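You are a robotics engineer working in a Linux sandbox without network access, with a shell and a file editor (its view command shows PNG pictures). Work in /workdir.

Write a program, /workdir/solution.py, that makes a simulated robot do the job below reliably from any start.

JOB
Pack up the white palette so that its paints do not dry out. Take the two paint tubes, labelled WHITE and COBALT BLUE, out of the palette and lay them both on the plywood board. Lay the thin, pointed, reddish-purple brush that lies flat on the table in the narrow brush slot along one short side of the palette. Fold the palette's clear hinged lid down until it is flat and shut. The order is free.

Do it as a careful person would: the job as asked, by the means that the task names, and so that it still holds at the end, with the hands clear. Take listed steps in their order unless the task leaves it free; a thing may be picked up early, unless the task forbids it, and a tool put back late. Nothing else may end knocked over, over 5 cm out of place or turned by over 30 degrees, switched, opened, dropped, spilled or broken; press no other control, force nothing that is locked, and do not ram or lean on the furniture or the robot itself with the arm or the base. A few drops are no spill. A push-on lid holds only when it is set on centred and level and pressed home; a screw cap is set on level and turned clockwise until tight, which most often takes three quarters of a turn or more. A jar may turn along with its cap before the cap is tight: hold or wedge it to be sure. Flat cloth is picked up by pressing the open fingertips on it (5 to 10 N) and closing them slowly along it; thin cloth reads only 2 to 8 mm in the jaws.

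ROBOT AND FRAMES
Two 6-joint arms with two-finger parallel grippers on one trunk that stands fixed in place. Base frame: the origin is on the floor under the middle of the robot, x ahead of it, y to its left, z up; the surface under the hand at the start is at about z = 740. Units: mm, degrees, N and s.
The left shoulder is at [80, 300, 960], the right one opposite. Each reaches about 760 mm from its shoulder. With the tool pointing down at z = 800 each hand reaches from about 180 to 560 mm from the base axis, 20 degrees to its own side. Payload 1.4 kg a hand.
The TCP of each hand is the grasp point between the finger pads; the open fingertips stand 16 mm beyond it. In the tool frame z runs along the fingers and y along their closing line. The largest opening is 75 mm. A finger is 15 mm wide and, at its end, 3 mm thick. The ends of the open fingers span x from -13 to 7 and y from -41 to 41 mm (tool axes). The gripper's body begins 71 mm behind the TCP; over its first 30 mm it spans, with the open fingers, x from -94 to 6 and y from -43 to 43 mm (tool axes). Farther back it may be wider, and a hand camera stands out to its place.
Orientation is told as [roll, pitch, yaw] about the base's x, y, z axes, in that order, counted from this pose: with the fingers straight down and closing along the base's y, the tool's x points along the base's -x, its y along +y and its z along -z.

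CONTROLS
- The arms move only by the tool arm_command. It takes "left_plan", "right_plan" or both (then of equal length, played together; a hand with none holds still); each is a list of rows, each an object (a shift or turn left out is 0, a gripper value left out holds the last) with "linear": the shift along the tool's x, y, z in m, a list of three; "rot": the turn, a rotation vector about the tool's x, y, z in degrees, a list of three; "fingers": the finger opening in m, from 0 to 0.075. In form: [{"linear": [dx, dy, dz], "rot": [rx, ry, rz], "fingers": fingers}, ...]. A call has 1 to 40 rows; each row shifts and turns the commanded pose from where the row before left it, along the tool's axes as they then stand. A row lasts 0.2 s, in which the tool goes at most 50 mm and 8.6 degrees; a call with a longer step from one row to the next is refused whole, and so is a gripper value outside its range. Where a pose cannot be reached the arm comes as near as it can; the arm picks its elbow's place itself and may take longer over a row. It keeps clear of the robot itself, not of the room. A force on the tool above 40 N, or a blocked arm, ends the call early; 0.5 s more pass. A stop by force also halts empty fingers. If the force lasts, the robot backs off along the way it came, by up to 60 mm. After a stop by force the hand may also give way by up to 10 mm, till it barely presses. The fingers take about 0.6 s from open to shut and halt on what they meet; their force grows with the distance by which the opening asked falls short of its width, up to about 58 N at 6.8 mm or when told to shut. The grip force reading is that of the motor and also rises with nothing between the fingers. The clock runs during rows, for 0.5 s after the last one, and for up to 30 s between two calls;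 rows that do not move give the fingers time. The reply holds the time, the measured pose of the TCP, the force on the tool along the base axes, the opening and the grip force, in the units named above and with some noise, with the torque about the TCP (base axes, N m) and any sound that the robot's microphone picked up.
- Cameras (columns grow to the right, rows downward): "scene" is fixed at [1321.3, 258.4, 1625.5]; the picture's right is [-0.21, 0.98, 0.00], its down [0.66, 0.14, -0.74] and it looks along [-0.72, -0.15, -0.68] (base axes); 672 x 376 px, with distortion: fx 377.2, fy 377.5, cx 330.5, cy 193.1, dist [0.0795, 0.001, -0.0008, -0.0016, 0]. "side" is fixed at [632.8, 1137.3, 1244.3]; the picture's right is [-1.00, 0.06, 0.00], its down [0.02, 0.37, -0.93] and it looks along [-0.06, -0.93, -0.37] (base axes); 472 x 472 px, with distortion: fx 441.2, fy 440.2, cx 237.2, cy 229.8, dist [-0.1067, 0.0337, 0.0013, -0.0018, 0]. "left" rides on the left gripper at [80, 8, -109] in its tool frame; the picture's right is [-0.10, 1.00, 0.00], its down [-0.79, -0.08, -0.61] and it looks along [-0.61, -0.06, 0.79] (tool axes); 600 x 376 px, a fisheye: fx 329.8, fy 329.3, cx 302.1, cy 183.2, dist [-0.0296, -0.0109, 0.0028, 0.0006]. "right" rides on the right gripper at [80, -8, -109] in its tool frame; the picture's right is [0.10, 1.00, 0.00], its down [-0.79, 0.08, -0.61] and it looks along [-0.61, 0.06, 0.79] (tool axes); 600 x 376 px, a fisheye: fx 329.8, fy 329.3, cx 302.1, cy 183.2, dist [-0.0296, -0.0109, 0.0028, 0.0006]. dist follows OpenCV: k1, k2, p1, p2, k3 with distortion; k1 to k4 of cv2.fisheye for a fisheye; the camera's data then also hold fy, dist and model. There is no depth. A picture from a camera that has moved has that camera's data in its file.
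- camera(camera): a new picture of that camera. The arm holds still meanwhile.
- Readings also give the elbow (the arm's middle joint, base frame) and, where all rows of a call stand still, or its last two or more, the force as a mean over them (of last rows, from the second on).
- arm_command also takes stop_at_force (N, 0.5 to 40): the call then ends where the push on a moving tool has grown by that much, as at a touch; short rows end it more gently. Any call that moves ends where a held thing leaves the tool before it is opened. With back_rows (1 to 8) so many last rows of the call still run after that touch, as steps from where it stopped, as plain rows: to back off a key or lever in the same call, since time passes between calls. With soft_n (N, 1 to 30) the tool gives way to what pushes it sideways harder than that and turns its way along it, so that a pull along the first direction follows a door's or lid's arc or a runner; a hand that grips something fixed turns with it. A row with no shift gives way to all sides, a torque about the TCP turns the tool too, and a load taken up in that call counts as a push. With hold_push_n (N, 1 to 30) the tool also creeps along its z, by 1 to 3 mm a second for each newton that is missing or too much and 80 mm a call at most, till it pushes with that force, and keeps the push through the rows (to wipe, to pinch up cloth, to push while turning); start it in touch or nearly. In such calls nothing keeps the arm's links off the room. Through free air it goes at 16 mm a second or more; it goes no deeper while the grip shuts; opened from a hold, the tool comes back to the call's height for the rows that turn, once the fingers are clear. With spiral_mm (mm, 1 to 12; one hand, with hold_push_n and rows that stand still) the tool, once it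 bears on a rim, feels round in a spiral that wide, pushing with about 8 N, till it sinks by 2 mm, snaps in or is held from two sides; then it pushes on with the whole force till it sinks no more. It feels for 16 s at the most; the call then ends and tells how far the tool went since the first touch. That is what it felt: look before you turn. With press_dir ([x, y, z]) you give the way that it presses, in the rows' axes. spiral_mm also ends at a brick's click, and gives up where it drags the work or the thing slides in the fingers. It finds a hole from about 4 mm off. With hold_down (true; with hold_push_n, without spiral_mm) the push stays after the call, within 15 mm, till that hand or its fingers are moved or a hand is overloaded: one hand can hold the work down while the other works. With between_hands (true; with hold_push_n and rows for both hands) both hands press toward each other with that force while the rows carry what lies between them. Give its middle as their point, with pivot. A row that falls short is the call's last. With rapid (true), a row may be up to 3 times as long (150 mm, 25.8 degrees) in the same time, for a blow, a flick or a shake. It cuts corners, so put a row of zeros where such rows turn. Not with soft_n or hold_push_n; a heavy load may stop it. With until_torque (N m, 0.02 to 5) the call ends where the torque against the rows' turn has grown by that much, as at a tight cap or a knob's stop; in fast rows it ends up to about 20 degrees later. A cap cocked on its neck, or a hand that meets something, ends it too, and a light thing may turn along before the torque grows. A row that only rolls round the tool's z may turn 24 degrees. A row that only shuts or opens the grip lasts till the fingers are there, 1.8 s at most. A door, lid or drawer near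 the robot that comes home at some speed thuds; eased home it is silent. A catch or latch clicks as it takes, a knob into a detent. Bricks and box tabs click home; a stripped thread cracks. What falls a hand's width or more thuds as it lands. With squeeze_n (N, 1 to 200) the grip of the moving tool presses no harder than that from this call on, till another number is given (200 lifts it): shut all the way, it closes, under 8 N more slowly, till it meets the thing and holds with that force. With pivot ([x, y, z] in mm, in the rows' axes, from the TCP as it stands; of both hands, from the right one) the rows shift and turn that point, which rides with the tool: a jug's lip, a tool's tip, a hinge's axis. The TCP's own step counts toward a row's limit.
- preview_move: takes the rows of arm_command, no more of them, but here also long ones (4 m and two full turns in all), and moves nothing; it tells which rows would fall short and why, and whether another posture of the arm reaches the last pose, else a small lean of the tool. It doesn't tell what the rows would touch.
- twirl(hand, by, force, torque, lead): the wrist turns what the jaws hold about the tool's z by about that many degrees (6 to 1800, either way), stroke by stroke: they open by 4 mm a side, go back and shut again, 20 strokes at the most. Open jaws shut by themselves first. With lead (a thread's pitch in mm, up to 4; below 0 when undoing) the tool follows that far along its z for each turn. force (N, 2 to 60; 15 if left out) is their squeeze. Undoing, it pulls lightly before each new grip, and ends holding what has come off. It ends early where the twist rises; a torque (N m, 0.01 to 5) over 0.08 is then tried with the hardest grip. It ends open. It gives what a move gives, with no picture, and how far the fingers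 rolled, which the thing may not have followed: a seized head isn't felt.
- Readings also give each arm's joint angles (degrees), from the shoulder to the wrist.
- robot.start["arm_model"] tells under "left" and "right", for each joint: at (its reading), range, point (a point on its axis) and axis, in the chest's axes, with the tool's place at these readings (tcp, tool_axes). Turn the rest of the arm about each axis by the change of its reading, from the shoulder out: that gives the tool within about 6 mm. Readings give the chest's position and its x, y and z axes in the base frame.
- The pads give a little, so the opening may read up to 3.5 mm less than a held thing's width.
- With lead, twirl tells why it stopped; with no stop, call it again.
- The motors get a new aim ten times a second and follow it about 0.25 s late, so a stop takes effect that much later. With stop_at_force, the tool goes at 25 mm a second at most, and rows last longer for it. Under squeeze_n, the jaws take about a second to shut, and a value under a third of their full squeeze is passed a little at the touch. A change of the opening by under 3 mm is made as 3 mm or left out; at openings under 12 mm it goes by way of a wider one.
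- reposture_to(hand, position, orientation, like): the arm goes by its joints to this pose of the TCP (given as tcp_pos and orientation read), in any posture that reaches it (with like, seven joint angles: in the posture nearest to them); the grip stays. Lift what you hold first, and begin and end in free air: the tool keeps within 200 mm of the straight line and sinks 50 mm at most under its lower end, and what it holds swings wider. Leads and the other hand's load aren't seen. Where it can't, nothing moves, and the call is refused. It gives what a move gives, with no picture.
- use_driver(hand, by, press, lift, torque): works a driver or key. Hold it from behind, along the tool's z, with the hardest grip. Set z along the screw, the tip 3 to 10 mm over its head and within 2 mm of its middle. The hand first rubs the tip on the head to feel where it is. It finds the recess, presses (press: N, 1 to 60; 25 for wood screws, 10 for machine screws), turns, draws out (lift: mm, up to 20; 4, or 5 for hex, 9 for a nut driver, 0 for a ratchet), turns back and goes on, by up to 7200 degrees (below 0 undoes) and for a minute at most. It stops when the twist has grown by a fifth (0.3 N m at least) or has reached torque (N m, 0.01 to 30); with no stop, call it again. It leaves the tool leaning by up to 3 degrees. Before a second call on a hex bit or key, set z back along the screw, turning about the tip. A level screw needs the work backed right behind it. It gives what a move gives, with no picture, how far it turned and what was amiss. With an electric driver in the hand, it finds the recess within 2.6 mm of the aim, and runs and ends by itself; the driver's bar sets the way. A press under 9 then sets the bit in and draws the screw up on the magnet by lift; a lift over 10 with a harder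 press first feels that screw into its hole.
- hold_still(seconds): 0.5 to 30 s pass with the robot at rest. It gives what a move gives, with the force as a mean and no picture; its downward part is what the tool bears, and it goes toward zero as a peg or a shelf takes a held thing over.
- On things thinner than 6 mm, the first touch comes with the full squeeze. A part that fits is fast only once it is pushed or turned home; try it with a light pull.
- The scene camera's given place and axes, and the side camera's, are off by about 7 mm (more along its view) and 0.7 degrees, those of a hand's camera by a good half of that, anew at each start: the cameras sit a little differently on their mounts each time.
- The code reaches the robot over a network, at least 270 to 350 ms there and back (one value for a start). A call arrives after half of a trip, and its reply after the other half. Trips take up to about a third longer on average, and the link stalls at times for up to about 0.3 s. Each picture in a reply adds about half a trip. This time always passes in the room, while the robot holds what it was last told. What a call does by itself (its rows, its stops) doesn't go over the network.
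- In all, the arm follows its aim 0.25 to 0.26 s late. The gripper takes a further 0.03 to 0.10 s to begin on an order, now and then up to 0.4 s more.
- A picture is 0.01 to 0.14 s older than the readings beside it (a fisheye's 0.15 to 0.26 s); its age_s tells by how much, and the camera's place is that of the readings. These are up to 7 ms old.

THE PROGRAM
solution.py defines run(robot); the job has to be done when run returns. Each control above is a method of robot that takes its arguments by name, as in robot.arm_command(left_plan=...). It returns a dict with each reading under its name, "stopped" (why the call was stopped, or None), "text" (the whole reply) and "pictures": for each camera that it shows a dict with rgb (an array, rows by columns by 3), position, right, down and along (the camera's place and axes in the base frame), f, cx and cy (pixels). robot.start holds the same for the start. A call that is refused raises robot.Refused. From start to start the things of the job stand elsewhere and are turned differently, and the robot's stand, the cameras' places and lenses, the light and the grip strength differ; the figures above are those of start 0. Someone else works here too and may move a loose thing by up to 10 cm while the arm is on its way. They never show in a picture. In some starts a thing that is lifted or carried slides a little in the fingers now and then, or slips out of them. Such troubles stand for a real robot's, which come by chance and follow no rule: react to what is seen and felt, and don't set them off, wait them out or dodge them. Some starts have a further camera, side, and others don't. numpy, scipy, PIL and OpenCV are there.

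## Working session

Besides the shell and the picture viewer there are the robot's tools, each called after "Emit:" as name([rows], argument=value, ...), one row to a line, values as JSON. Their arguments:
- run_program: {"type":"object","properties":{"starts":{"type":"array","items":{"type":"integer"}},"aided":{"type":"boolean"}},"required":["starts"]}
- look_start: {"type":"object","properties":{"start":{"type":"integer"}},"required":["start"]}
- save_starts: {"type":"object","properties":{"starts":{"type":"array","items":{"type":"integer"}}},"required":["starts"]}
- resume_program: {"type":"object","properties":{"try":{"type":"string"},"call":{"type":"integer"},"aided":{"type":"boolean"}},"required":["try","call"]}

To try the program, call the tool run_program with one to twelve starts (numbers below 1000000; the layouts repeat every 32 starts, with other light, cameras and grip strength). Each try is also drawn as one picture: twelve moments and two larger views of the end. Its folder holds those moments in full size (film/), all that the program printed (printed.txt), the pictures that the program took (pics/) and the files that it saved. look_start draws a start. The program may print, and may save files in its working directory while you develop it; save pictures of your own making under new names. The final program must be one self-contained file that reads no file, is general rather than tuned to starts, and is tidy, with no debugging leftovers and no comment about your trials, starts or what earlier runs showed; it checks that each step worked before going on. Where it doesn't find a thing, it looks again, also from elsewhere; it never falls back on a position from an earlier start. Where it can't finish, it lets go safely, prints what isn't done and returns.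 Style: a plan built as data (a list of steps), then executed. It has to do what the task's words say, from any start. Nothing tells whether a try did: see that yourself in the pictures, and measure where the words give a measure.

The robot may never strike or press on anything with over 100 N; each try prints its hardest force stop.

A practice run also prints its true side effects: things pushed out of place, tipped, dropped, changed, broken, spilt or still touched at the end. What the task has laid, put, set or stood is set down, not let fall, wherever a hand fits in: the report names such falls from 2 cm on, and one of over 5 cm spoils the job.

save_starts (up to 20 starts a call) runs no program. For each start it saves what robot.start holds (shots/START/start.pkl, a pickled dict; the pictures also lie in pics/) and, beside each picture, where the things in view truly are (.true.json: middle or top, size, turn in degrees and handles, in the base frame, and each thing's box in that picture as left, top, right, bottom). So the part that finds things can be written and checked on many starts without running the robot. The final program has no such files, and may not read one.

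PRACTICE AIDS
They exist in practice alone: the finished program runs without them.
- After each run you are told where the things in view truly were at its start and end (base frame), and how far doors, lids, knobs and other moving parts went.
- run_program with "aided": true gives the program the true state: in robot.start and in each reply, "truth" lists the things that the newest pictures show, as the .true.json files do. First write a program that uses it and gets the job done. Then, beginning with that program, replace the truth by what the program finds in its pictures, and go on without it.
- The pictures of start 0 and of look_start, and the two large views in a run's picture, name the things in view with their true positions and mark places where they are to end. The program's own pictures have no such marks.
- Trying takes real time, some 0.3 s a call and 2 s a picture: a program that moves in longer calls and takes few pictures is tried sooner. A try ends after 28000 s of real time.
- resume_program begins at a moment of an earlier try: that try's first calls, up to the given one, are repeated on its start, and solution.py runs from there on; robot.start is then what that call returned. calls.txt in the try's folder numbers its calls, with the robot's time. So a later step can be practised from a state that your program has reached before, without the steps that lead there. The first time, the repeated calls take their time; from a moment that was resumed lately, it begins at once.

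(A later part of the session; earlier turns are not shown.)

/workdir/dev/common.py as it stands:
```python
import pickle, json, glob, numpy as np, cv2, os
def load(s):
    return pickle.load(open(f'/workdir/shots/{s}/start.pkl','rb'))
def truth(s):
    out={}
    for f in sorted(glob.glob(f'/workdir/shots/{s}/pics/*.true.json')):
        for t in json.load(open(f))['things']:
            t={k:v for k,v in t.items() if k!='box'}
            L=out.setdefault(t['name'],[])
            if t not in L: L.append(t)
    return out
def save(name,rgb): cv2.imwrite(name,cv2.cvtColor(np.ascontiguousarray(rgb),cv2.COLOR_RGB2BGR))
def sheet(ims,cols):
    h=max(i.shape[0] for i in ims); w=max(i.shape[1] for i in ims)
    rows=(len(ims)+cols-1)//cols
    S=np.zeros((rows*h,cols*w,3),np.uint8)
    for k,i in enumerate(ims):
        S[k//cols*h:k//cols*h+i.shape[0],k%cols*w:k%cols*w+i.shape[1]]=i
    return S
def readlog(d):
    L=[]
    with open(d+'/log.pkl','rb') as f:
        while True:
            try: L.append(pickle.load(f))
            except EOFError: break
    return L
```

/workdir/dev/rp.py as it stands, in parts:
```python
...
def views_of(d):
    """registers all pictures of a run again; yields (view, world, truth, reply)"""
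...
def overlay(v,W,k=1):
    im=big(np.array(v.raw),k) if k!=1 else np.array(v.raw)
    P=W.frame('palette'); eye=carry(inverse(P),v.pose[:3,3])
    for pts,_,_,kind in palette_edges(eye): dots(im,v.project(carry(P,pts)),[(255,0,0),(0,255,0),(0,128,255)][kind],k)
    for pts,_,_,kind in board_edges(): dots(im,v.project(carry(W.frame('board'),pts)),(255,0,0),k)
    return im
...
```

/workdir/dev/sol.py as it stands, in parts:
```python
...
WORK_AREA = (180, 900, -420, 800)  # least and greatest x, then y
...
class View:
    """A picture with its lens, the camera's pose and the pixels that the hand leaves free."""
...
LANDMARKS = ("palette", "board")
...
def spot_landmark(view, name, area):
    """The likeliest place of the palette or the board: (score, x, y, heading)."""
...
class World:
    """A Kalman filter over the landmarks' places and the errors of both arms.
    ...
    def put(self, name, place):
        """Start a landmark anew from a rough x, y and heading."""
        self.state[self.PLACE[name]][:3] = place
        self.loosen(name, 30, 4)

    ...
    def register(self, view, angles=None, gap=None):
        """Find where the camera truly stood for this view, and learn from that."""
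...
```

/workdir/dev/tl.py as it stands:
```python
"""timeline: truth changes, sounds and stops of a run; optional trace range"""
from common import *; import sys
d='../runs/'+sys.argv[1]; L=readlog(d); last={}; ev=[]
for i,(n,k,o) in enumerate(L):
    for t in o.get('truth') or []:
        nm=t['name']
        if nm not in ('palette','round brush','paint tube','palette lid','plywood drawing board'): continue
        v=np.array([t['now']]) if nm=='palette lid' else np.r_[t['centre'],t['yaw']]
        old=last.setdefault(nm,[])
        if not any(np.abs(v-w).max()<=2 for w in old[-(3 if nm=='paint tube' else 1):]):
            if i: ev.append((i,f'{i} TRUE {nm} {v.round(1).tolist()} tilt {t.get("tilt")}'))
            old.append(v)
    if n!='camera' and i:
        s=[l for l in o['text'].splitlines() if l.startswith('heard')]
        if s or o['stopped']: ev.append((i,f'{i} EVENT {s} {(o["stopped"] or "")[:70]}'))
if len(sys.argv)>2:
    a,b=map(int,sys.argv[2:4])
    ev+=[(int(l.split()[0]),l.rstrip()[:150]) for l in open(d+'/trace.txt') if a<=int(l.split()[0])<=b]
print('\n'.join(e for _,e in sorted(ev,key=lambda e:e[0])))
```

```bash
cd /workdir/dev; python tl.py 009_start10 60 140 | cut -c1-170; ls ../runs/009_start10/pics | grep png | tr '\n' ' '
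```

```text
22 TRUE round brush [413.0, 90.0, 786.0, 161.0] tilt 1
23 TRUE round brush [369.0, -81.0, 785.0, 90.0] tilt 2
25 TRUE round brush [365.0, -84.0, 782.0, 90.0] tilt 2
26 TRUE round brush [360.0, -83.0, 782.0, 90.0] tilt 3
30 TRUE round brush [361.0, -83.0, 751.0, 90.0] tilt 3
51 TRUE paint tube [487.0, -91.0, 786.0, -110.0] tilt 82
53 TRUE paint tube [488.0, -93.0, 789.0, -110.0] tilt 83
54 TRUE paint tube [501.0, 448.0, 790.0, -72.0] tilt 83
54 TRUE paint tube [491.0, -49.0, 754.0, -107.0] tilt 82
56 TRUE paint tube [503.0, 449.0, 754.0, -72.0] tilt 82
62 A.fingers 75 None gap 74.7 push -0.14 tip [463.7, 436.0, 906.2] []
63 A.look  view 0/0.00 73/0.93 [496.8, -81.0, 0.4, 0.3, 532.6, 393.9, 99.8, -0.0]
63 T.find  [white tube 0.97 <505.4 449.5 755.6 h-161.4 p9.6>, white tube 0.96 <505.7 449.3 753.4 h-161.7 p7.4>, white tube 0.58 <514.6 453.8 754.8 h27
63 J.board_holds  True
63 J.board_holds  False
65 A.look  view 87/0.97 0/0.00 [496.9, -81.6, 0.4, 0.3, 532.5, 393.9, 99.8, -0.0]
65 T.find  [blue tube 0.87 <488.7 -49.0 754.4 h164.2 p9.4>, white tube 0.69 <522.3 -71.7 754.1 h-51.6 p9.1>, white tube 0.61 <528.7 -42.8 752.8 h23.4 
65 J.locate_loose_tube  [<488.7 -49.0 754.4 h164.2 p9.4>, 5.0]
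65 J.plan_grip  Grip(14,-16,14,0)
67 A.look  view 73/0.97 10/1.00 [497.2, -81.0, 0.4, 0.3, 532.3, 393.9, 99.7, -0.0]
68 A.fingers 42 None gap 41.5 push 0.32 tip [464.6, -40.2, 832.6] []
72 A.settle  [0.8, -1.0, 1.3] gap 41.5 push -1.6 tip [468.6, -41.7, 775.2] []
76 A.settle  [-0.2, -0.5, 0.5] gap 41.5 push 0.4 tip [472.9, -43.1, 748.2] []
77 A.fingers 0 None gap 27.6 push 1.06 tip [472.7, -42.8, 747.7] []
77 J.grasp  <-11.7 -0.0 14.0 h-0.0 p-23.4>
77 J.spot_on_board  [<-15.0 30.0 14.0 h89.7 p0.0>, <-14.9 44.8 24.7 h89.7 p-14.0>]
78 TRUE paint tube [489.0, -46.0, 787.0, -105.0] tilt 82
79 TRUE paint tube [490.0, -46.0, 794.0, -105.0] tilt 82
79 A.settle  [0.8, -1.6, -2.5] gap 27.6 push -2.2 tip [471.9, -41.2, 788.3] []
80 TRUE paint tube [502.0, 373.0, 792.0, -80.0] tilt 82
81 TRUE paint tube [505.0, 450.0, 754.0, -72.0] tilt 82
81 A.look  view 1/0.00 65/0.97 [497.0, -80.9, 0.5, 0.3, 532.1, 394.6, 99.8, -0.0]
82 TRUE paint tube [503.0, 375.0, 755.0, -80.0] tilt 82
84 TRUE paint tube [506.0, 376.0, 756.0, -80.0] tilt 83
84 A.settle  [-0.9, -0.9, 0.7] gap 27.6 push -1.6 tip [489.5, 372.9, 747.1] []
85 A.bear 2.5 None gap 27.6 push 2.8 tip [488.4, 373.7, 746.0] []
86 A.fingers 48 None gap 47.7 push 2.61 tip [488.9, 372.9, 746.5] []
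89 A.fingers 75 None gap 74.7 push -0.97 tip [461.0, 402.7, 906.2] []
90 A.look  view 16/0.94 63/0.97 [496.7, -81.2, 0.4, 0.4, 531.9, 395.9, 99.8, -0.0]
90 T.find  [blue tube 0.97 <507.4 380.7 753.3 h-165.2 p7.3>, white tube 0.64 <525.7 381.6 753.5 h-168.2 p7.5>, white tube 0.44 <684.7 407.1 755.5 h-16
92 A.look  view 78/0.50 84/0.93 [498.1, -80.1, 0.2, 0.3, 530.7, 394.9, 99.7, -0.0]
92 T.find  [blue tube 0.99 <506.4 377.8 754.0 h-168.9 p8.0>, white tube 0.51 <408.8 248.5 755.1 h-174.4 p9.1>, white tube 0.37 <483.7 261.1 754.6 h-17
94 A.look  view 5/1.00 89/0.98 [498.0, -80.1, 0.2, 0.3, 530.9, 394.7, 99.5, -0.0]
94 T.find  [white tube 0.41 <700.8 288.8 752.6 h-166.1 p6.6>, white tube 0.35 <538.5 270.1 753.2 h21.5 p7.2>, white tube 0.31 <713.3 292.4 755.1 h-166
94 J.board_holds  False (1.6s)
96 A.look  view 88/0.73 0/0.00 [497.3, -80.6, 0.2, 0.3, 530.8, 394.6, 99.5, -0.0]
96 T.find  [white tube 0.63 <412.7 -129.5 755.2 h-93.8 p10.2>, white tube 0.34 <532.6 -64.9 752.6 h57.7 p7.6>, white tube 0.33 <543.5 -57.7 754.1 h45.
98 A.look  view 89/0.75 0/0.00 [497.6, -79.9, 0.4, 0.3, 530.8, 394.8, 99.5, -0.0]
98 T.find  [white tube 0.71 <655.9 -28.5 754.5 h-92.6 p9.5>, white tube 0.54 <661.7 -40.0 752.7 h103.2 p7.7>, white tube 0.51 <398.9 -112.9 753.8 h52.
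100 A.look  view 105/0.65 53/1.00 [498.4, -79.3, 0.2, 0.3, 530.7, 394.9, 99.5, -0.0]
100 T.find  [white tube 0.81 <378.3 -36.2 748.7 h-86.8 p8.7>, white tube 0.78 <416.3 -62.0 748.8 h98.2 p8.8>, white tube 0.74 <415.2 -38.2 748.6 h-92.
102 A.look  view 91/0.97 54/1.00 [497.9, -80.3, 0.4, 0.3, 531.0, 394.5, 99.6, -0.0]
102 T.find  [blue tube 0.64 <446.9 -158.0 754.6 h68.9 p9.6>, blue tube 0.64 <463.0 -162.4 755.5 h92.6 p10.5>, white tube 0.52 <536.6 -70.1 752.7 h73.3
104 A.look  view 105/0.75 57/0.96 [498.8, -80.5, 0.3, 0.3, 530.7, 394.7, 99.5, -0.0]
104 T.find  [white tube 0.68 <537.0 14.5 749.3 h176.9 p9.3>, white tube 0.66 <513.5 13.1 749.9 h11.1 p9.9>, white tube 0.64 <528.3 10.3 748.6 h7.7 p8.
106 A.look  view 79/0.65 47/0.98 [499.3, -79.5, 0.3, 0.3, 530.6, 394.4, 99.5, -0.0]
106 T.find  [white tube 0.53 <574.5 -15.5 748.5 h-44.0 p8.5>, white tube 0.51 <658.7 -38.8 750.0 h-92.6 p10.0>, white tube 0.39 <610.4 -40.1 747.8 h-2
108 A.look  view 55/0.36 67/0.96 [499.3, -79.1, 0.3, 0.2, 530.5, 393.9, 99.6, -0.0]
108 T.find  [blue tube 0.95 <507.5 376.2 749.0 h-169.6 p9.0>, white tube 0.47 <488.7 252.6 750.1 h8.6 p10.1>, white tube 0.42 <474.3 248.9 747.2 h6.9 
108 J.board_holds  False
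110 A.look  view 86/0.93 0/0.00 [498.4, -79.4, 0.2, 0.2, 530.4, 393.8, 99.5, -0.0]
110 T.find  [white tube 0.75 <646.5 -191.5 753.1 h175.7 p8.1>, white tube 0.55 <578.0 -38.8 754.0 h-68.0 p9.0>, white tube 0.52 <596.5 -80.8 753.5 h10
112 A.look  view 89/0.75 0/0.00 [498.7, -79.0, 0.3, 0.2, 530.4, 393.9, 99.5, -0.0]
112 T.find  [white tube 0.68 <659.9 -25.6 755.6 h-106.8 p10.6>, white tube 0.64 <664.6 -40.1 752.5 h98.1 p7.5>, white tube 0.62 <389.4 -197.0 751.9 h6
114 A.look  view 107/0.64 52/0.96 [499.0, -78.9, 0.2, 0.2, 530.4, 394.7, 99.5, -0.0]
114 T.find  [white tube 0.87 <378.7 -36.6 748.1 h-89.4 p8.1>, white tube 0.74 <418.3 -53.4 750.0 h95.5 p10.0>, white tube 0.72 <417.8 -35.7 750.2 h-95
116 A.look  view 90/0.96 54/0.96 [498.4, -79.9, 0.3, 0.2, 530.8, 394.4, 99.6, -0.0]
116 T.find  [white tube 0.76 <486.4 -181.4 752.7 h-5.3 p7.7>, white tube 0.71 <584.8 -48.6 757.3 h-71.5 p12.3>, white tube 0.66 <520.5 -71.1 756.7 h59
118 A.look  view 105/0.78 57/0.95 [499.1, -80.2, 0.2, 0.2, 530.5, 394.8, 99.5, -0.0]
118 T.find  [white tube 0.76 <383.8 -31.8 745.6 h-97.2 p5.6>, white tube 0.76 <530.0 12.8 749.3 h173.0 p9.3>, white tube 0.74 <526.2 12.7 747.5 h172.3
120 A.look  view 80/0.64 49/1.00 [499.6, -79.5, 0.2, 0.2, 530.5, 394.5, 99.5, -0.0]
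120 T.find  [white tube 0.53 <658.8 -43.4 750.3 h-93.5 p10.3>, white tube 0.53 <659.8 -43.5 749.1 h-92.0 p9.1>, white tube 0.50 <605.0 -35.6 750.2 h-1
122 A.look  view 55/0.38 67/0.97 [499.4, -79.2, 0.2, 0.2, 530.4, 394.1, 99.6, -0.0]
122 T.find  [blue tube 0.83 <506.5 379.3 748.9 h-166.3 p8.9>, white tube 0.43 <474.2 250.0 748.6 h8.1 p8.6>, white tube 0.43 <485.9 252.1 749.9 h9.1 p
122 J.board_holds  False
124 A.look  view 87/0.92 0/0.00 [498.8, -79.5, 0.2, 0.2, 530.3, 394.0, 99.5, -0.0]
124 T.find  [blue tube 0.56 <466.5 -160.8 753.5 h90.7 p8.5>, blue tube 0.40 <474.1 -155.9 754.1 h100.5 p9.1>, white tube 0.35 <605.4 -190.7 751.9 h3.6
126 A.look  view 88/0.81 0/0.00 [498.9, -78.9, 0.3, 0.2, 530.3, 394.2, 99.6, -0.0]
126 T.find  [white tube 0.64 <641.5 -194.8 753.6 h170.7 p8.6>, white tube 0.60 <389.1 -196.5 752.1 h7.9 p7.1>, blue tube 0.45 <438.8 -141.0 753.5 h51.
128 A.look  view 107/0.64 52/0.96 [499.2, -79.0, 0.2, 0.2, 530.3, 394.8, 99.5, -0.0]
128 T.find  [white tube 0.71 <415.8 -35.3 749.5 h-92.5 p9.5>, white tube 0.70 <418.5 -55.2 749.9 h93.6 p9.9>, white tube 0.67 <381.0 -35.0 748.8 h-83.
130 A.look  view 90/0.96 54/0.91 [498.7, -79.7, 0.3, 0.2, 530.8, 394.5, 99.6, -0.0]
130 T.find  [white tube 0.79 <469.4 -184.1 753.4 h-0.1 p8.4>, blue tube 0.68 <464.2 -161.0 754.1 h91.3 p9.1>, blue tube 0.65 <448.8 -153.6 755.2 h67.1
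132 A.look  view 103/0.71 58/0.97 [499.1, -79.8, 0.3, 0.2, 530.8, 394.8, 99.6, -0.0]
132 T.find  [white tube 0.57 <535.6 9.7 748.8 h7.1 p8.8>, white tube 0.53 <593.5 17.7 748.7 h0.7 p8.7>, white tube 0.47 <588.4 -34.1 749.8 h-73.6 p9.8
134 A.look  view 79/0.65 49/0.98 [499.6, -79.2, 0.3, 0.2, 530.9, 394.6, 99.5, -0.0]
134 T.find  [white tube 0.56 <564.9 -32.5 751.8 h-106.0 p11.8>, white tube 0.54 <658.6 -42.5 750.4 h-93.6 p10.4>, white tube 0.53 <658.4 -30.8 749.8 h
136 A.look  view 56/0.36 67/0.96 [499.5, -78.8, 0.2, 0.2, 530.7, 394.2, 99.6, -0.0]
136 T.find  [blue tube 0.81 <507.3 379.4 748.0 h-166.0 p8.0>, white tube 0.44 <474.0 250.8 750.1 h9.6 p10.1>, white tube 0.32 <528.5 259.6 750.7 h10.0
136 J.board_holds  False
138 A.look  view 87/0.91 0/0.00 [498.9, -79.2, 0.2, 0.1, 530.7, 394.0, 99.5, -0.0]
138 T.find  [white tube 0.62 <414.1 -128.5 754.8 h-93.7 p9.8>, white tube 0.55 <575.0 -40.5 754.2 h-67.0 p9.2>, blue tube 0.51 <474.4 -158.9 753.6 h10
140 A.look  view 89/0.71 0/0.00 [499.0, -78.9, 0.3, 0.1, 530.7, 394.1, 99.5, -0.0]
140 T.find  [white tube 0.66 <640.4 -194.7 753.0 h173.4 p8.0>, white tube 0.63 <389.8 -197.7 751.2 h6.4 p6.2>, white tube 0.56 <578.3 -22.4 756.1 h-53
000_left.png 000_right.png 000_scene.png 000_side.png 001_scene.png 002_side.png 007_left.png 009_left.png 012_left.png 016_left.png 030_left.png 046_left.png 049_left.png 051_left.png 054_left.png 070_left.png 080_left.png 083_left.png 085_left.png 102_left.png 113_left.png 116_left.png 118_left.png 121_left.png 123_left.png 125_left.png 128_left.png 130_left.png 132_left.png 135_left.png 137_left.png 139_left.png 142_left.png 144_left.png 146_left.png 149_left.png 151_left.png 153_left.png 156_left.png 158_left.png 160_left.png 162_left.png 165_left.png 167_left.png 169_left.png 171_left.png 174_left.png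 176_left.png 178_left.png 180_left.png 183_left.png 
```

```bash
cd /workdir/dev; python tl.py 009_start22 10 45 | cut -c1-150; echo; python tl.py 009_start26 | head -12;  echo; python tl.py 009_start18 | head -8
```

```text
10 A.look  view 108/0.75 52/0.94 [487.4, -83.7, 0.1, 0.8, 492.1, 464.3, 175.1, -0.0]
10 B.find  [brush 0.86 <507.3 76.1 744.0 h138.1 p0.0>, brush 0.86 <507.4 76.1 744.0 h138.1 p0.0>, brush 0.86 <507.4 76.0 744.0 h138.1 p0.0>, brush 0.3
12 A.look  view 90/0.77 23/0.48 [454.4, -87.8, -0.2, 0.7, 492.4, 464.4, 175.2, -0.0]
12 B.find  [brush 0.91 <514.2 74.2 744.0 h137.9 p-0.0>, brush 0.91 <514.3 74.1 744.0 h137.9 p-0.0>, brush 0.91 <514.4 74.1 744.0 h137.9 p-0.0>, brush 
12 J.locate_brush  <514.2 74.2 744.0 h137.9 p-0.0>
12 J.plan_grip  Grip(0,-42,14,0)
14 A.fingers 24 None gap 24.0 push -0.53 tip [503.9, 82.7, 812.7] []
15 A.look  view 76/0.82 5/0.20 [453.2, -87.3, -0.2, 0.6, 492.7, 464.6, 175.2, -0.0]
16 A.settle  [-0.2, 0.5, 0.3] gap 24.0 push 2.2 tip [508.2, 74.9, 760.1] []
20 A.settle  [0.9, -1.0, 0.0] gap 24.0 push 1.9 tip [508.8, 74.8, 740.5] []
21 A.bear 3 None gap 24.0 push 3.37 tip [508.8, 75.1, 740.3] []
22 A.fingers 0 None gap 6.8 push 2.64 tip [508.2, 75.3, 740.2] []
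22 J.grasp  <0.6 -0.0 13.5 h-0.0 p-13.7>
23 TRUE round brush [489.0, 96.0, 744.0, 138.0] tilt 3
23 TRUE paint tube [428.0, -97.0, 755.0, -96.0] tilt 82
23 TRUE paint tube [431.0, -45.0, 756.0, -110.0] tilt 82
23 TRUE palette [441.0, -73.0, 758.0, 94.0] tilt 1
23 W.level_palette  None
24 TRUE round brush [487.0, 97.0, 780.0, 139.0] tilt 25
24 TRUE paint tube [425.0, -96.0, 756.0, -95.0] tilt 82
24 TRUE paint tube [427.0, -44.0, 759.0, -109.0] tilt 81
24 TRUE palette [438.0, -71.0, 761.0, 95.0] tilt 2
25 TRUE round brush [489.0, 96.0, 788.0, 139.0] tilt 32
25 A.settle  [-0.2, 0.3, -1.2] gap 6.8 push -3.7 tip [490.7, 92.5, 785.4] []
26 TRUE round brush [320.0, -60.0, 785.0, 92.0] tilt 40
26 TRUE paint tube [377.0, -270.0, 753.0, -92.0] tilt 82
26 TRUE paint tube [376.0, -218.0, 754.0, -106.0] tilt 82
26 TRUE palette [389.0, -245.0, 756.0, 99.0] tilt 0
27 A.look  view 41/0.10 0/0.00 [453.2, -87.3, -0.2, 0.0, 492.7, 464.6, 175.2, -0.0]
28 TRUE round brush [506.0, 81.0, 744.0, 138.0] tilt 30
29 A.fingers 14.0 None gap 14.0 push 1.63 tip [509.1, 76.1, 741.5] []
32 A.fingers 75 None gap 75.2 push -0.93 tip [478.8, 89.9, 878.8] []
33 A.look  view 85/0.18 23/0.96 [454.6, -93.9, 0.7, 0.0, 492.5, 464.2, 175.1, -0.0]
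33 B.find  [brush 0.95 <504.1 78.4 744.0 h138.8 p-0.0>, brush 0.95 <503.9 78.5 744.0 h138.8 p0.0>, brush 0.95 <504.0 78.5 744.0 h138.8 p-0.0>, brush 0
33 J.locate_brush  <504.1 78.4 744.0 h138.8 p-0.0>
33 J.plan_grip  Grip(0,-41,14,0)
35 A.fingers 24 None gap 24.8 push -0.99 tip [494.2, 88.9, 813.0] []
36 A.look  view 76/0.16 8/1.00 [454.6, -93.9, 0.7, 0.0, 492.5, 464.2, 175.1, -0.0]
37 A.settle  [1.4, -0.5, 0.8] gap 24.8 push 2.1 tip [499.4, 81.0, 759.5] []
41 A.settle  [1.4, -1.0, -0.3] gap 24.8 push 0.2 tip [501.3, 80.1, 740.8] []
42 A.bear 3 None gap 24.8 push 2.82 tip [500.9, 80.8, 739.9] []
43 A.fingers 0 None gap 7.2 push 2.94 tip [500.5, 80.9, 739.8] []
43 J.grasp  <-0.3 -0.0 13.3 h0.0 p-13.5>
44 TRUE round brush [493.0, 87.0, 744.0, 139.0] tilt 59
44 W.level_palette  None
45 TRUE round brush [494.0, 88.0, 787.0, 140.0] tilt 59
45 A.settle  [-1.0, 0.5, -0.6] gap 7.2 push -0.5 tip [490.8, 88.8, 784.4] []
46 TRUE round brush [322.0, -88.0, 784.0, 91.0] tilt 60
48 TRUE round brush [504.0, 81.0, 744.0, 140.0] tilt 60
67 TRUE round brush [501.0, 82.0, 782.0, 140.0] tilt 60
68 TRUE round brush [503.0, 80.0, 788.0, 140.0] tilt 60
69 TRUE round brush [318.0, -91.0, 784.0, 91.0] tilt 60
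71 TRUE round brush [502.0, 81.0, 744.0, 140.0] tilt 60
89 TRUE round brush [499.0, 82.0, 783.0, 140.0] tilt 60
90 TRUE round brush [504.0, 80.0, 790.0, 140.0] tilt 61
91 TRUE round brush [502.0, 80.0, 786.0, 140.0] tilt 60
92 TRUE round brush [501.0, 81.0, 744.0, 140.0] tilt 60
107 TRUE round brush [499.0, 83.0, 784.0, 140.0] tilt 60
108 TRUE round brush [258.0, -260.0, 780.0, 99.0] tilt 60
110 TRUE round brush [251.0, -255.0, 768.0, 99.0] tilt 60
111 TRUE round brush [255.0, -264.0, 784.0, 99.0] tilt 61
112 TRUE round brush [253.0, -260.0, 780.0, 99.0] tilt 60
113 TRUE round brush [253.0, -260.0, 749.0, 99.0] tilt 60
140 TRUE paint tube [374.0, -213.0, 784.0, -107.0] tilt 81
143 TRUE paint tube [405.0, -221.0, 753.0, 69.0] tilt 83
143 EVENT ['heard: thud'] stopped in row 6 (left hand): the held thing left the tool; the comman
144 TRUE paint tube [377.0, -271.0, 753.0, -91.0] tilt 82
158 TRUE paint tube [402.0, -216.0, 786.0, 69.0] tilt 82
159 TRUE paint tube [406.0, -222.0, 797.0, 70.0] tilt 83
160 TRUE paint tube [402.0, -215.0, 778.0, 70.0] tilt 81
161 TRUE paint tube [377.0, -271.0, 753.0, -91.0] tilt 82
161 TRUE paint tube [462.0, 452.0, 786.0, 114.0] tilt 85
162 TRUE paint tube [470.0, 522.0, 786.0, 118.0] tilt 85
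164 TRUE paint tube [473.0, 526.0, 755.0, 118.0] tilt 84
165 TRUE paint tube [377.0, -271.0, 753.0, -91.0] tilt 82
180 TRUE paint tube [378.0, -275.0, 755.0, -99.0] tilt 84
181 TRUE paint tube [376.0, -272.0, 784.0, -99.0] tilt 84
181 TRUE paint tube [473.0, 527.0, 754.0, 118.0] tilt 83
182 TRUE paint tube [378.0, -276.0, 795.0, -99.0] tilt 84
183 TRUE paint tube [377.0, -273.0, 787.0, -99.0] tilt 84
184 TRUE paint tube [471.0, 400.0, 789.0, -70.0] tilt 83
184 TRUE paint tube [473.0, 527.0, 754.0, 118.0] tilt 83
185 TRUE paint tube [476.0, 450.0, 789.0, -68.0] tilt 83
187 TRUE paint tube [481.0, 454.0, 754.0, -68.0] tilt 82

23 TRUE round brush [384.0, 93.0, 747.0, 134.0] tilt 3
23 TRUE paint tube [483.0, -96.0, 755.0, -106.0] tilt 82
23 TRUE paint tube [480.0, -47.0, 757.0, -114.0] tilt 81
23 TRUE palette [497.0, -79.0, 758.0, 91.0] tilt 1
24 TRUE round brush [384.0, 93.0, 786.0, 134.0] tilt 23
24 TRUE paint tube [481.0, -47.0, 754.0, -114.0] tilt 82
26 TRUE round brush [361.0, -71.0, 782.0, 90.0] tilt 25
26 TRUE paint tube [482.0, -230.0, 753.0, -76.0] tilt 82
26 TRUE paint tube [456.0, -190.0, 754.0, -84.0] tilt 82
26 TRUE palette [486.0, -208.0, 756.0, 121.0] tilt 0
28 TRUE round brush [392.0, 86.0, 744.0, 134.0] tilt 8
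45 TRUE round brush [394.0, 87.0, 786.0, 134.0] tilt 0

25 TRUE round brush [617.0, 81.0, 744.0, 39.0] tilt 3
25 TRUE paint tube [534.0, -89.0, 755.0, -112.0] tilt 82
25 TRUE paint tube [543.0, -43.0, 756.0, -120.0] tilt 81
25 TRUE palette [555.0, -73.0, 759.0, 87.0] tilt 1
26 TRUE round brush [611.0, 83.0, 775.0, 41.0] tilt 31
26 TRUE paint tube [543.0, -44.0, 760.0, -120.0] tilt 81
27 TRUE round brush [612.0, 83.0, 778.0, 41.0] tilt 32
29 TRUE round brush [415.0, -74.0, 783.0, -90.0] tilt 31
```

```bash
cd /workdir/dev; cat > t15.py <<'E'
from rp import *
import sys
ims=[]
for arg in sys.argv[1:]:
    d,idx=arg.split(':'); idx=[int(i) for i in idx.split(',')]
    for i,(v,W,T,last) in enumerate(views_of('../runs/'+d)):
        if i in idx:
            print(d,i,v.cam,{k:(int(a),round(float(b),2)) for k,(a,b) in v.seen.items()},W.state[:8].round(1)); ims.append(overlay(v,W,1.3))
        if i>=max(idx): break
save('sc.png',sheet(ims,2))
E
python t15.py 009_start22:5,6,7,8 009_start10:15,20
```

```text
009_start22 5 left {'palette': (0, 0.0), 'board': (86, 0.95)} [458.8 -83.    0.5   1.  498.1 466.8 175.7  -0. ]
009_start22 6 left {'palette': (109, 0.94), 'board': (55, 0.95)} [458.7 -82.    0.6   0.9 497.8 465.8 175.6  -0. ]
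009_start22 7 left {'palette': (91, 0.93), 'board': (23, 0.96)} [458.9 -82.2   0.6   1.  497.8 465.4 175.6  -0. ]
009_start22 8 left {'palette': (72, 0.93), 'board': (6, 0.67)} [458.6 -81.8   0.6   1.  497.9 465.3 175.6  -0. ]
009_start10 15 left {'palette': (83, 0.83), 'board': (0, 0.0)} [ 5.015e+02 -8.000e+01  5.000e-01  3.000e-01  5.397e+02  3.955e+02
  9.960e+01 -0.000e+00]
009_start10 20 left {'palette': (5, 1.0), 'board': (84, 1.0)} [ 5.034e+02 -7.860e+01  3.000e-01  3.000e-01  5.381e+02  3.961e+02
  9.940e+01 -0.000e+00]
```

View /workdir/dev/sc.png

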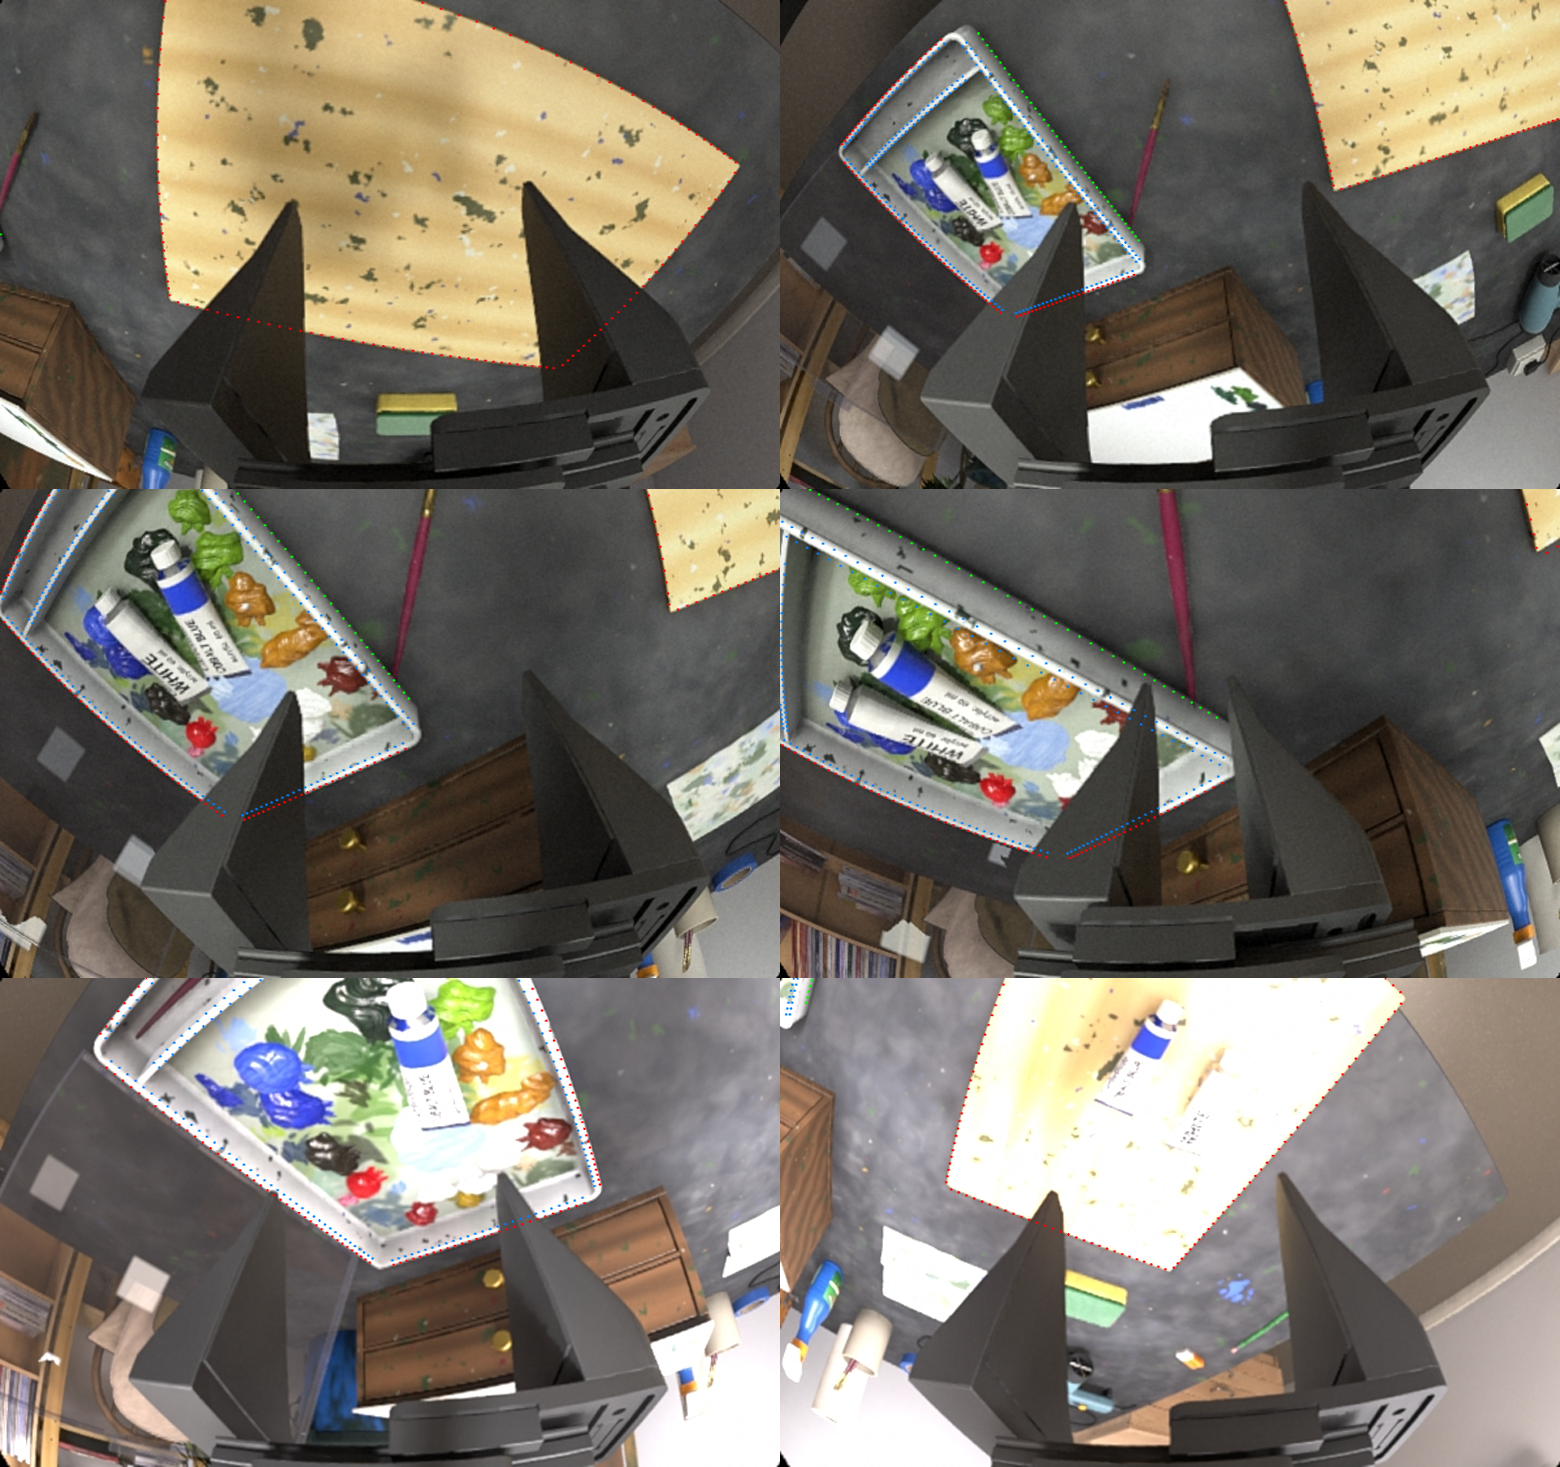

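```bash
cd /workdir/dev; head -8 ../runs/009_start22/trace.txt | cut -c1-170; cat > t16.py <<'E'
from rp import *
import sys
L=readlog('../runs/'+sys.argv[1]); st=L[0][2]; W=World(st)
views=[View(o['pictures'][k['camera']]) for n,k,o in L[1:3] if n=='camera']
raws=[o['pictures'][k['camera']]['rgb'] for n,k,o in L[1:3] if n=='camera']
for n in LANDMARKS:
    s=spot_landmark(views[0],n,WORK_AREA); print(n,s); W.put(n,s[1:])
ims=[]
for v,r in zip(views,raws):
    W.register(v); v.raw=r; print(v.seen,W.state[:8].round(1),np.sqrt(np.diag(W.spread))[:8].round(1)); ims.append(overlay(v,W,2))
save('sc.png',sheet(ims,1))
E
python t16.py 009_start22
```

```text
6 A.look  view 0/0.00 69/0.99 [483.4, -79.6, -0.1, 0.8, 489.5, 470.4, 175.0, 0.0] 
8 A.look  view 5/0.00 89/0.96 [484.0, -81.3, 0.0, 0.8, 489.4, 468.5, 175.0, 0.0] 
8 W.learn_fingertips  True [-4.1, -5.7, 8.6] 
10 A.look  view 108/0.75 52/0.94 [487.4, -83.7, 0.1, 0.8, 492.1, 464.3, 175.1, -0.0] 
10 B.find  [brush 0.86 <507.3 76.1 744.0 h138.1 p0.0>, brush 0.86 <507.4 76.1 744.0 h138.1 p0.0>, brush 0.86 <507.4 76.0 744.0 h138.1 p0.0>, brush 0.34 <532.6 53.4 744.0 
12 A.look  view 90/0.77 23/0.48 [454.4, -87.8, -0.2, 0.7, 492.4, 464.4, 175.2, -0.0] 
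12 B.find  [brush 0.91 <514.2 74.2 744.0 h137.9 p-0.0>, brush 0.91 <514.3 74.1 744.0 h137.9 p-0.0>, brush 0.91 <514.4 74.1 744.0 h137.9 p-0.0>, brush 0.36 <544.3 47.1 744
12 J.locate_brush  <514.2 74.2 744.0 h137.9 p-0.0> 
palette (np.float32(0.7330086), np.int64(460), np.int64(-84), np.int64(0))
board (np.float32(0.94498456), np.int64(498), np.int64(468), np.int64(176))
{'palette': (np.int64(136), np.float64(0.7058823529411765)), 'board': (np.int64(140), np.float64(0.9428571428571428))} [ 4.848e+02 -8.830e+01 -0.000e+00  1.000e-01  4.949e+02  4.619e+02
  1.747e+02  0.000e+00] [10.8 12.7  0.7  0.5  9.4 12.5  0.7  0. ]
{'palette': (np.int64(136), np.float64(0.4264705882352941)), 'board': (np.int64(140), np.float64(0.9928571428571429))} [ 4.928e+02 -8.630e+01  2.000e-01  8.000e-01  4.962e+02  4.636e+02
  1.753e+02 -0.000e+00] [8.6 8.6 0.5 0.2 6.6 8.4 0.5 0. ]
```

```bash
cd /workdir/dev; cat >> t16.py <<'E'
W=World(st)
for n in LANDMARKS: W.put(n,spot_landmark(views[0],n,WORK_AREA)[1:])
E=sol.EdgeFit
class Spy(E):
    def __init__(s,*a):
        super().__init__(*a); print('  reach',a[-1],'score',round(s.score),{k:(int(a),round(float(b),2)) for k,(a,b) in s.seen.items()},s.change.round(1))
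sol.EdgeFit=Spy
v=View(L[1][2]['pictures']['scene']); W.register(v)
E
python t16.py 009_start22 | tail -5; python - <<'E'
import cv2
im=cv2.imread('/workdir/dev/sc.png'); cv2.imwrite('/workdir/dev/sc2.png',cv2.resize(im[250:700,300:1100],None,fx=1.5,fy=1.5))
E
```

```text
{'palette': (np.int64(136), np.float64(0.7058823529411765)), 'board': (np.int64(140), np.float64(0.9428571428571428))} [ 4.848e+02 -8.830e+01 -0.000e+00  1.000e-01  4.949e+02  4.619e+02
  1.747e+02  0.000e+00] [10.8 12.7  0.7  0.5  9.4 12.5  0.7  0. ]
{'palette': (np.int64(136), np.float64(0.4264705882352941)), 'board': (np.int64(140), np.float64(0.9928571428571429))} [ 4.928e+02 -8.630e+01  2.000e-01  8.000e-01  4.962e+02  4.636e+02
  1.753e+02 -0.000e+00] [8.6 8.6 0.5 0.2 6.6 8.4 0.5 0. ]
  reach 8 score 389 {'palette': (136, 0.74), 'board': (140, 0.96)} [-0.3  0.2 -0.   0.7  0.5 -2.9 -6.7 -3.2  0.2 -0.  -1.3 -2.7 -1.1  0. ]
```

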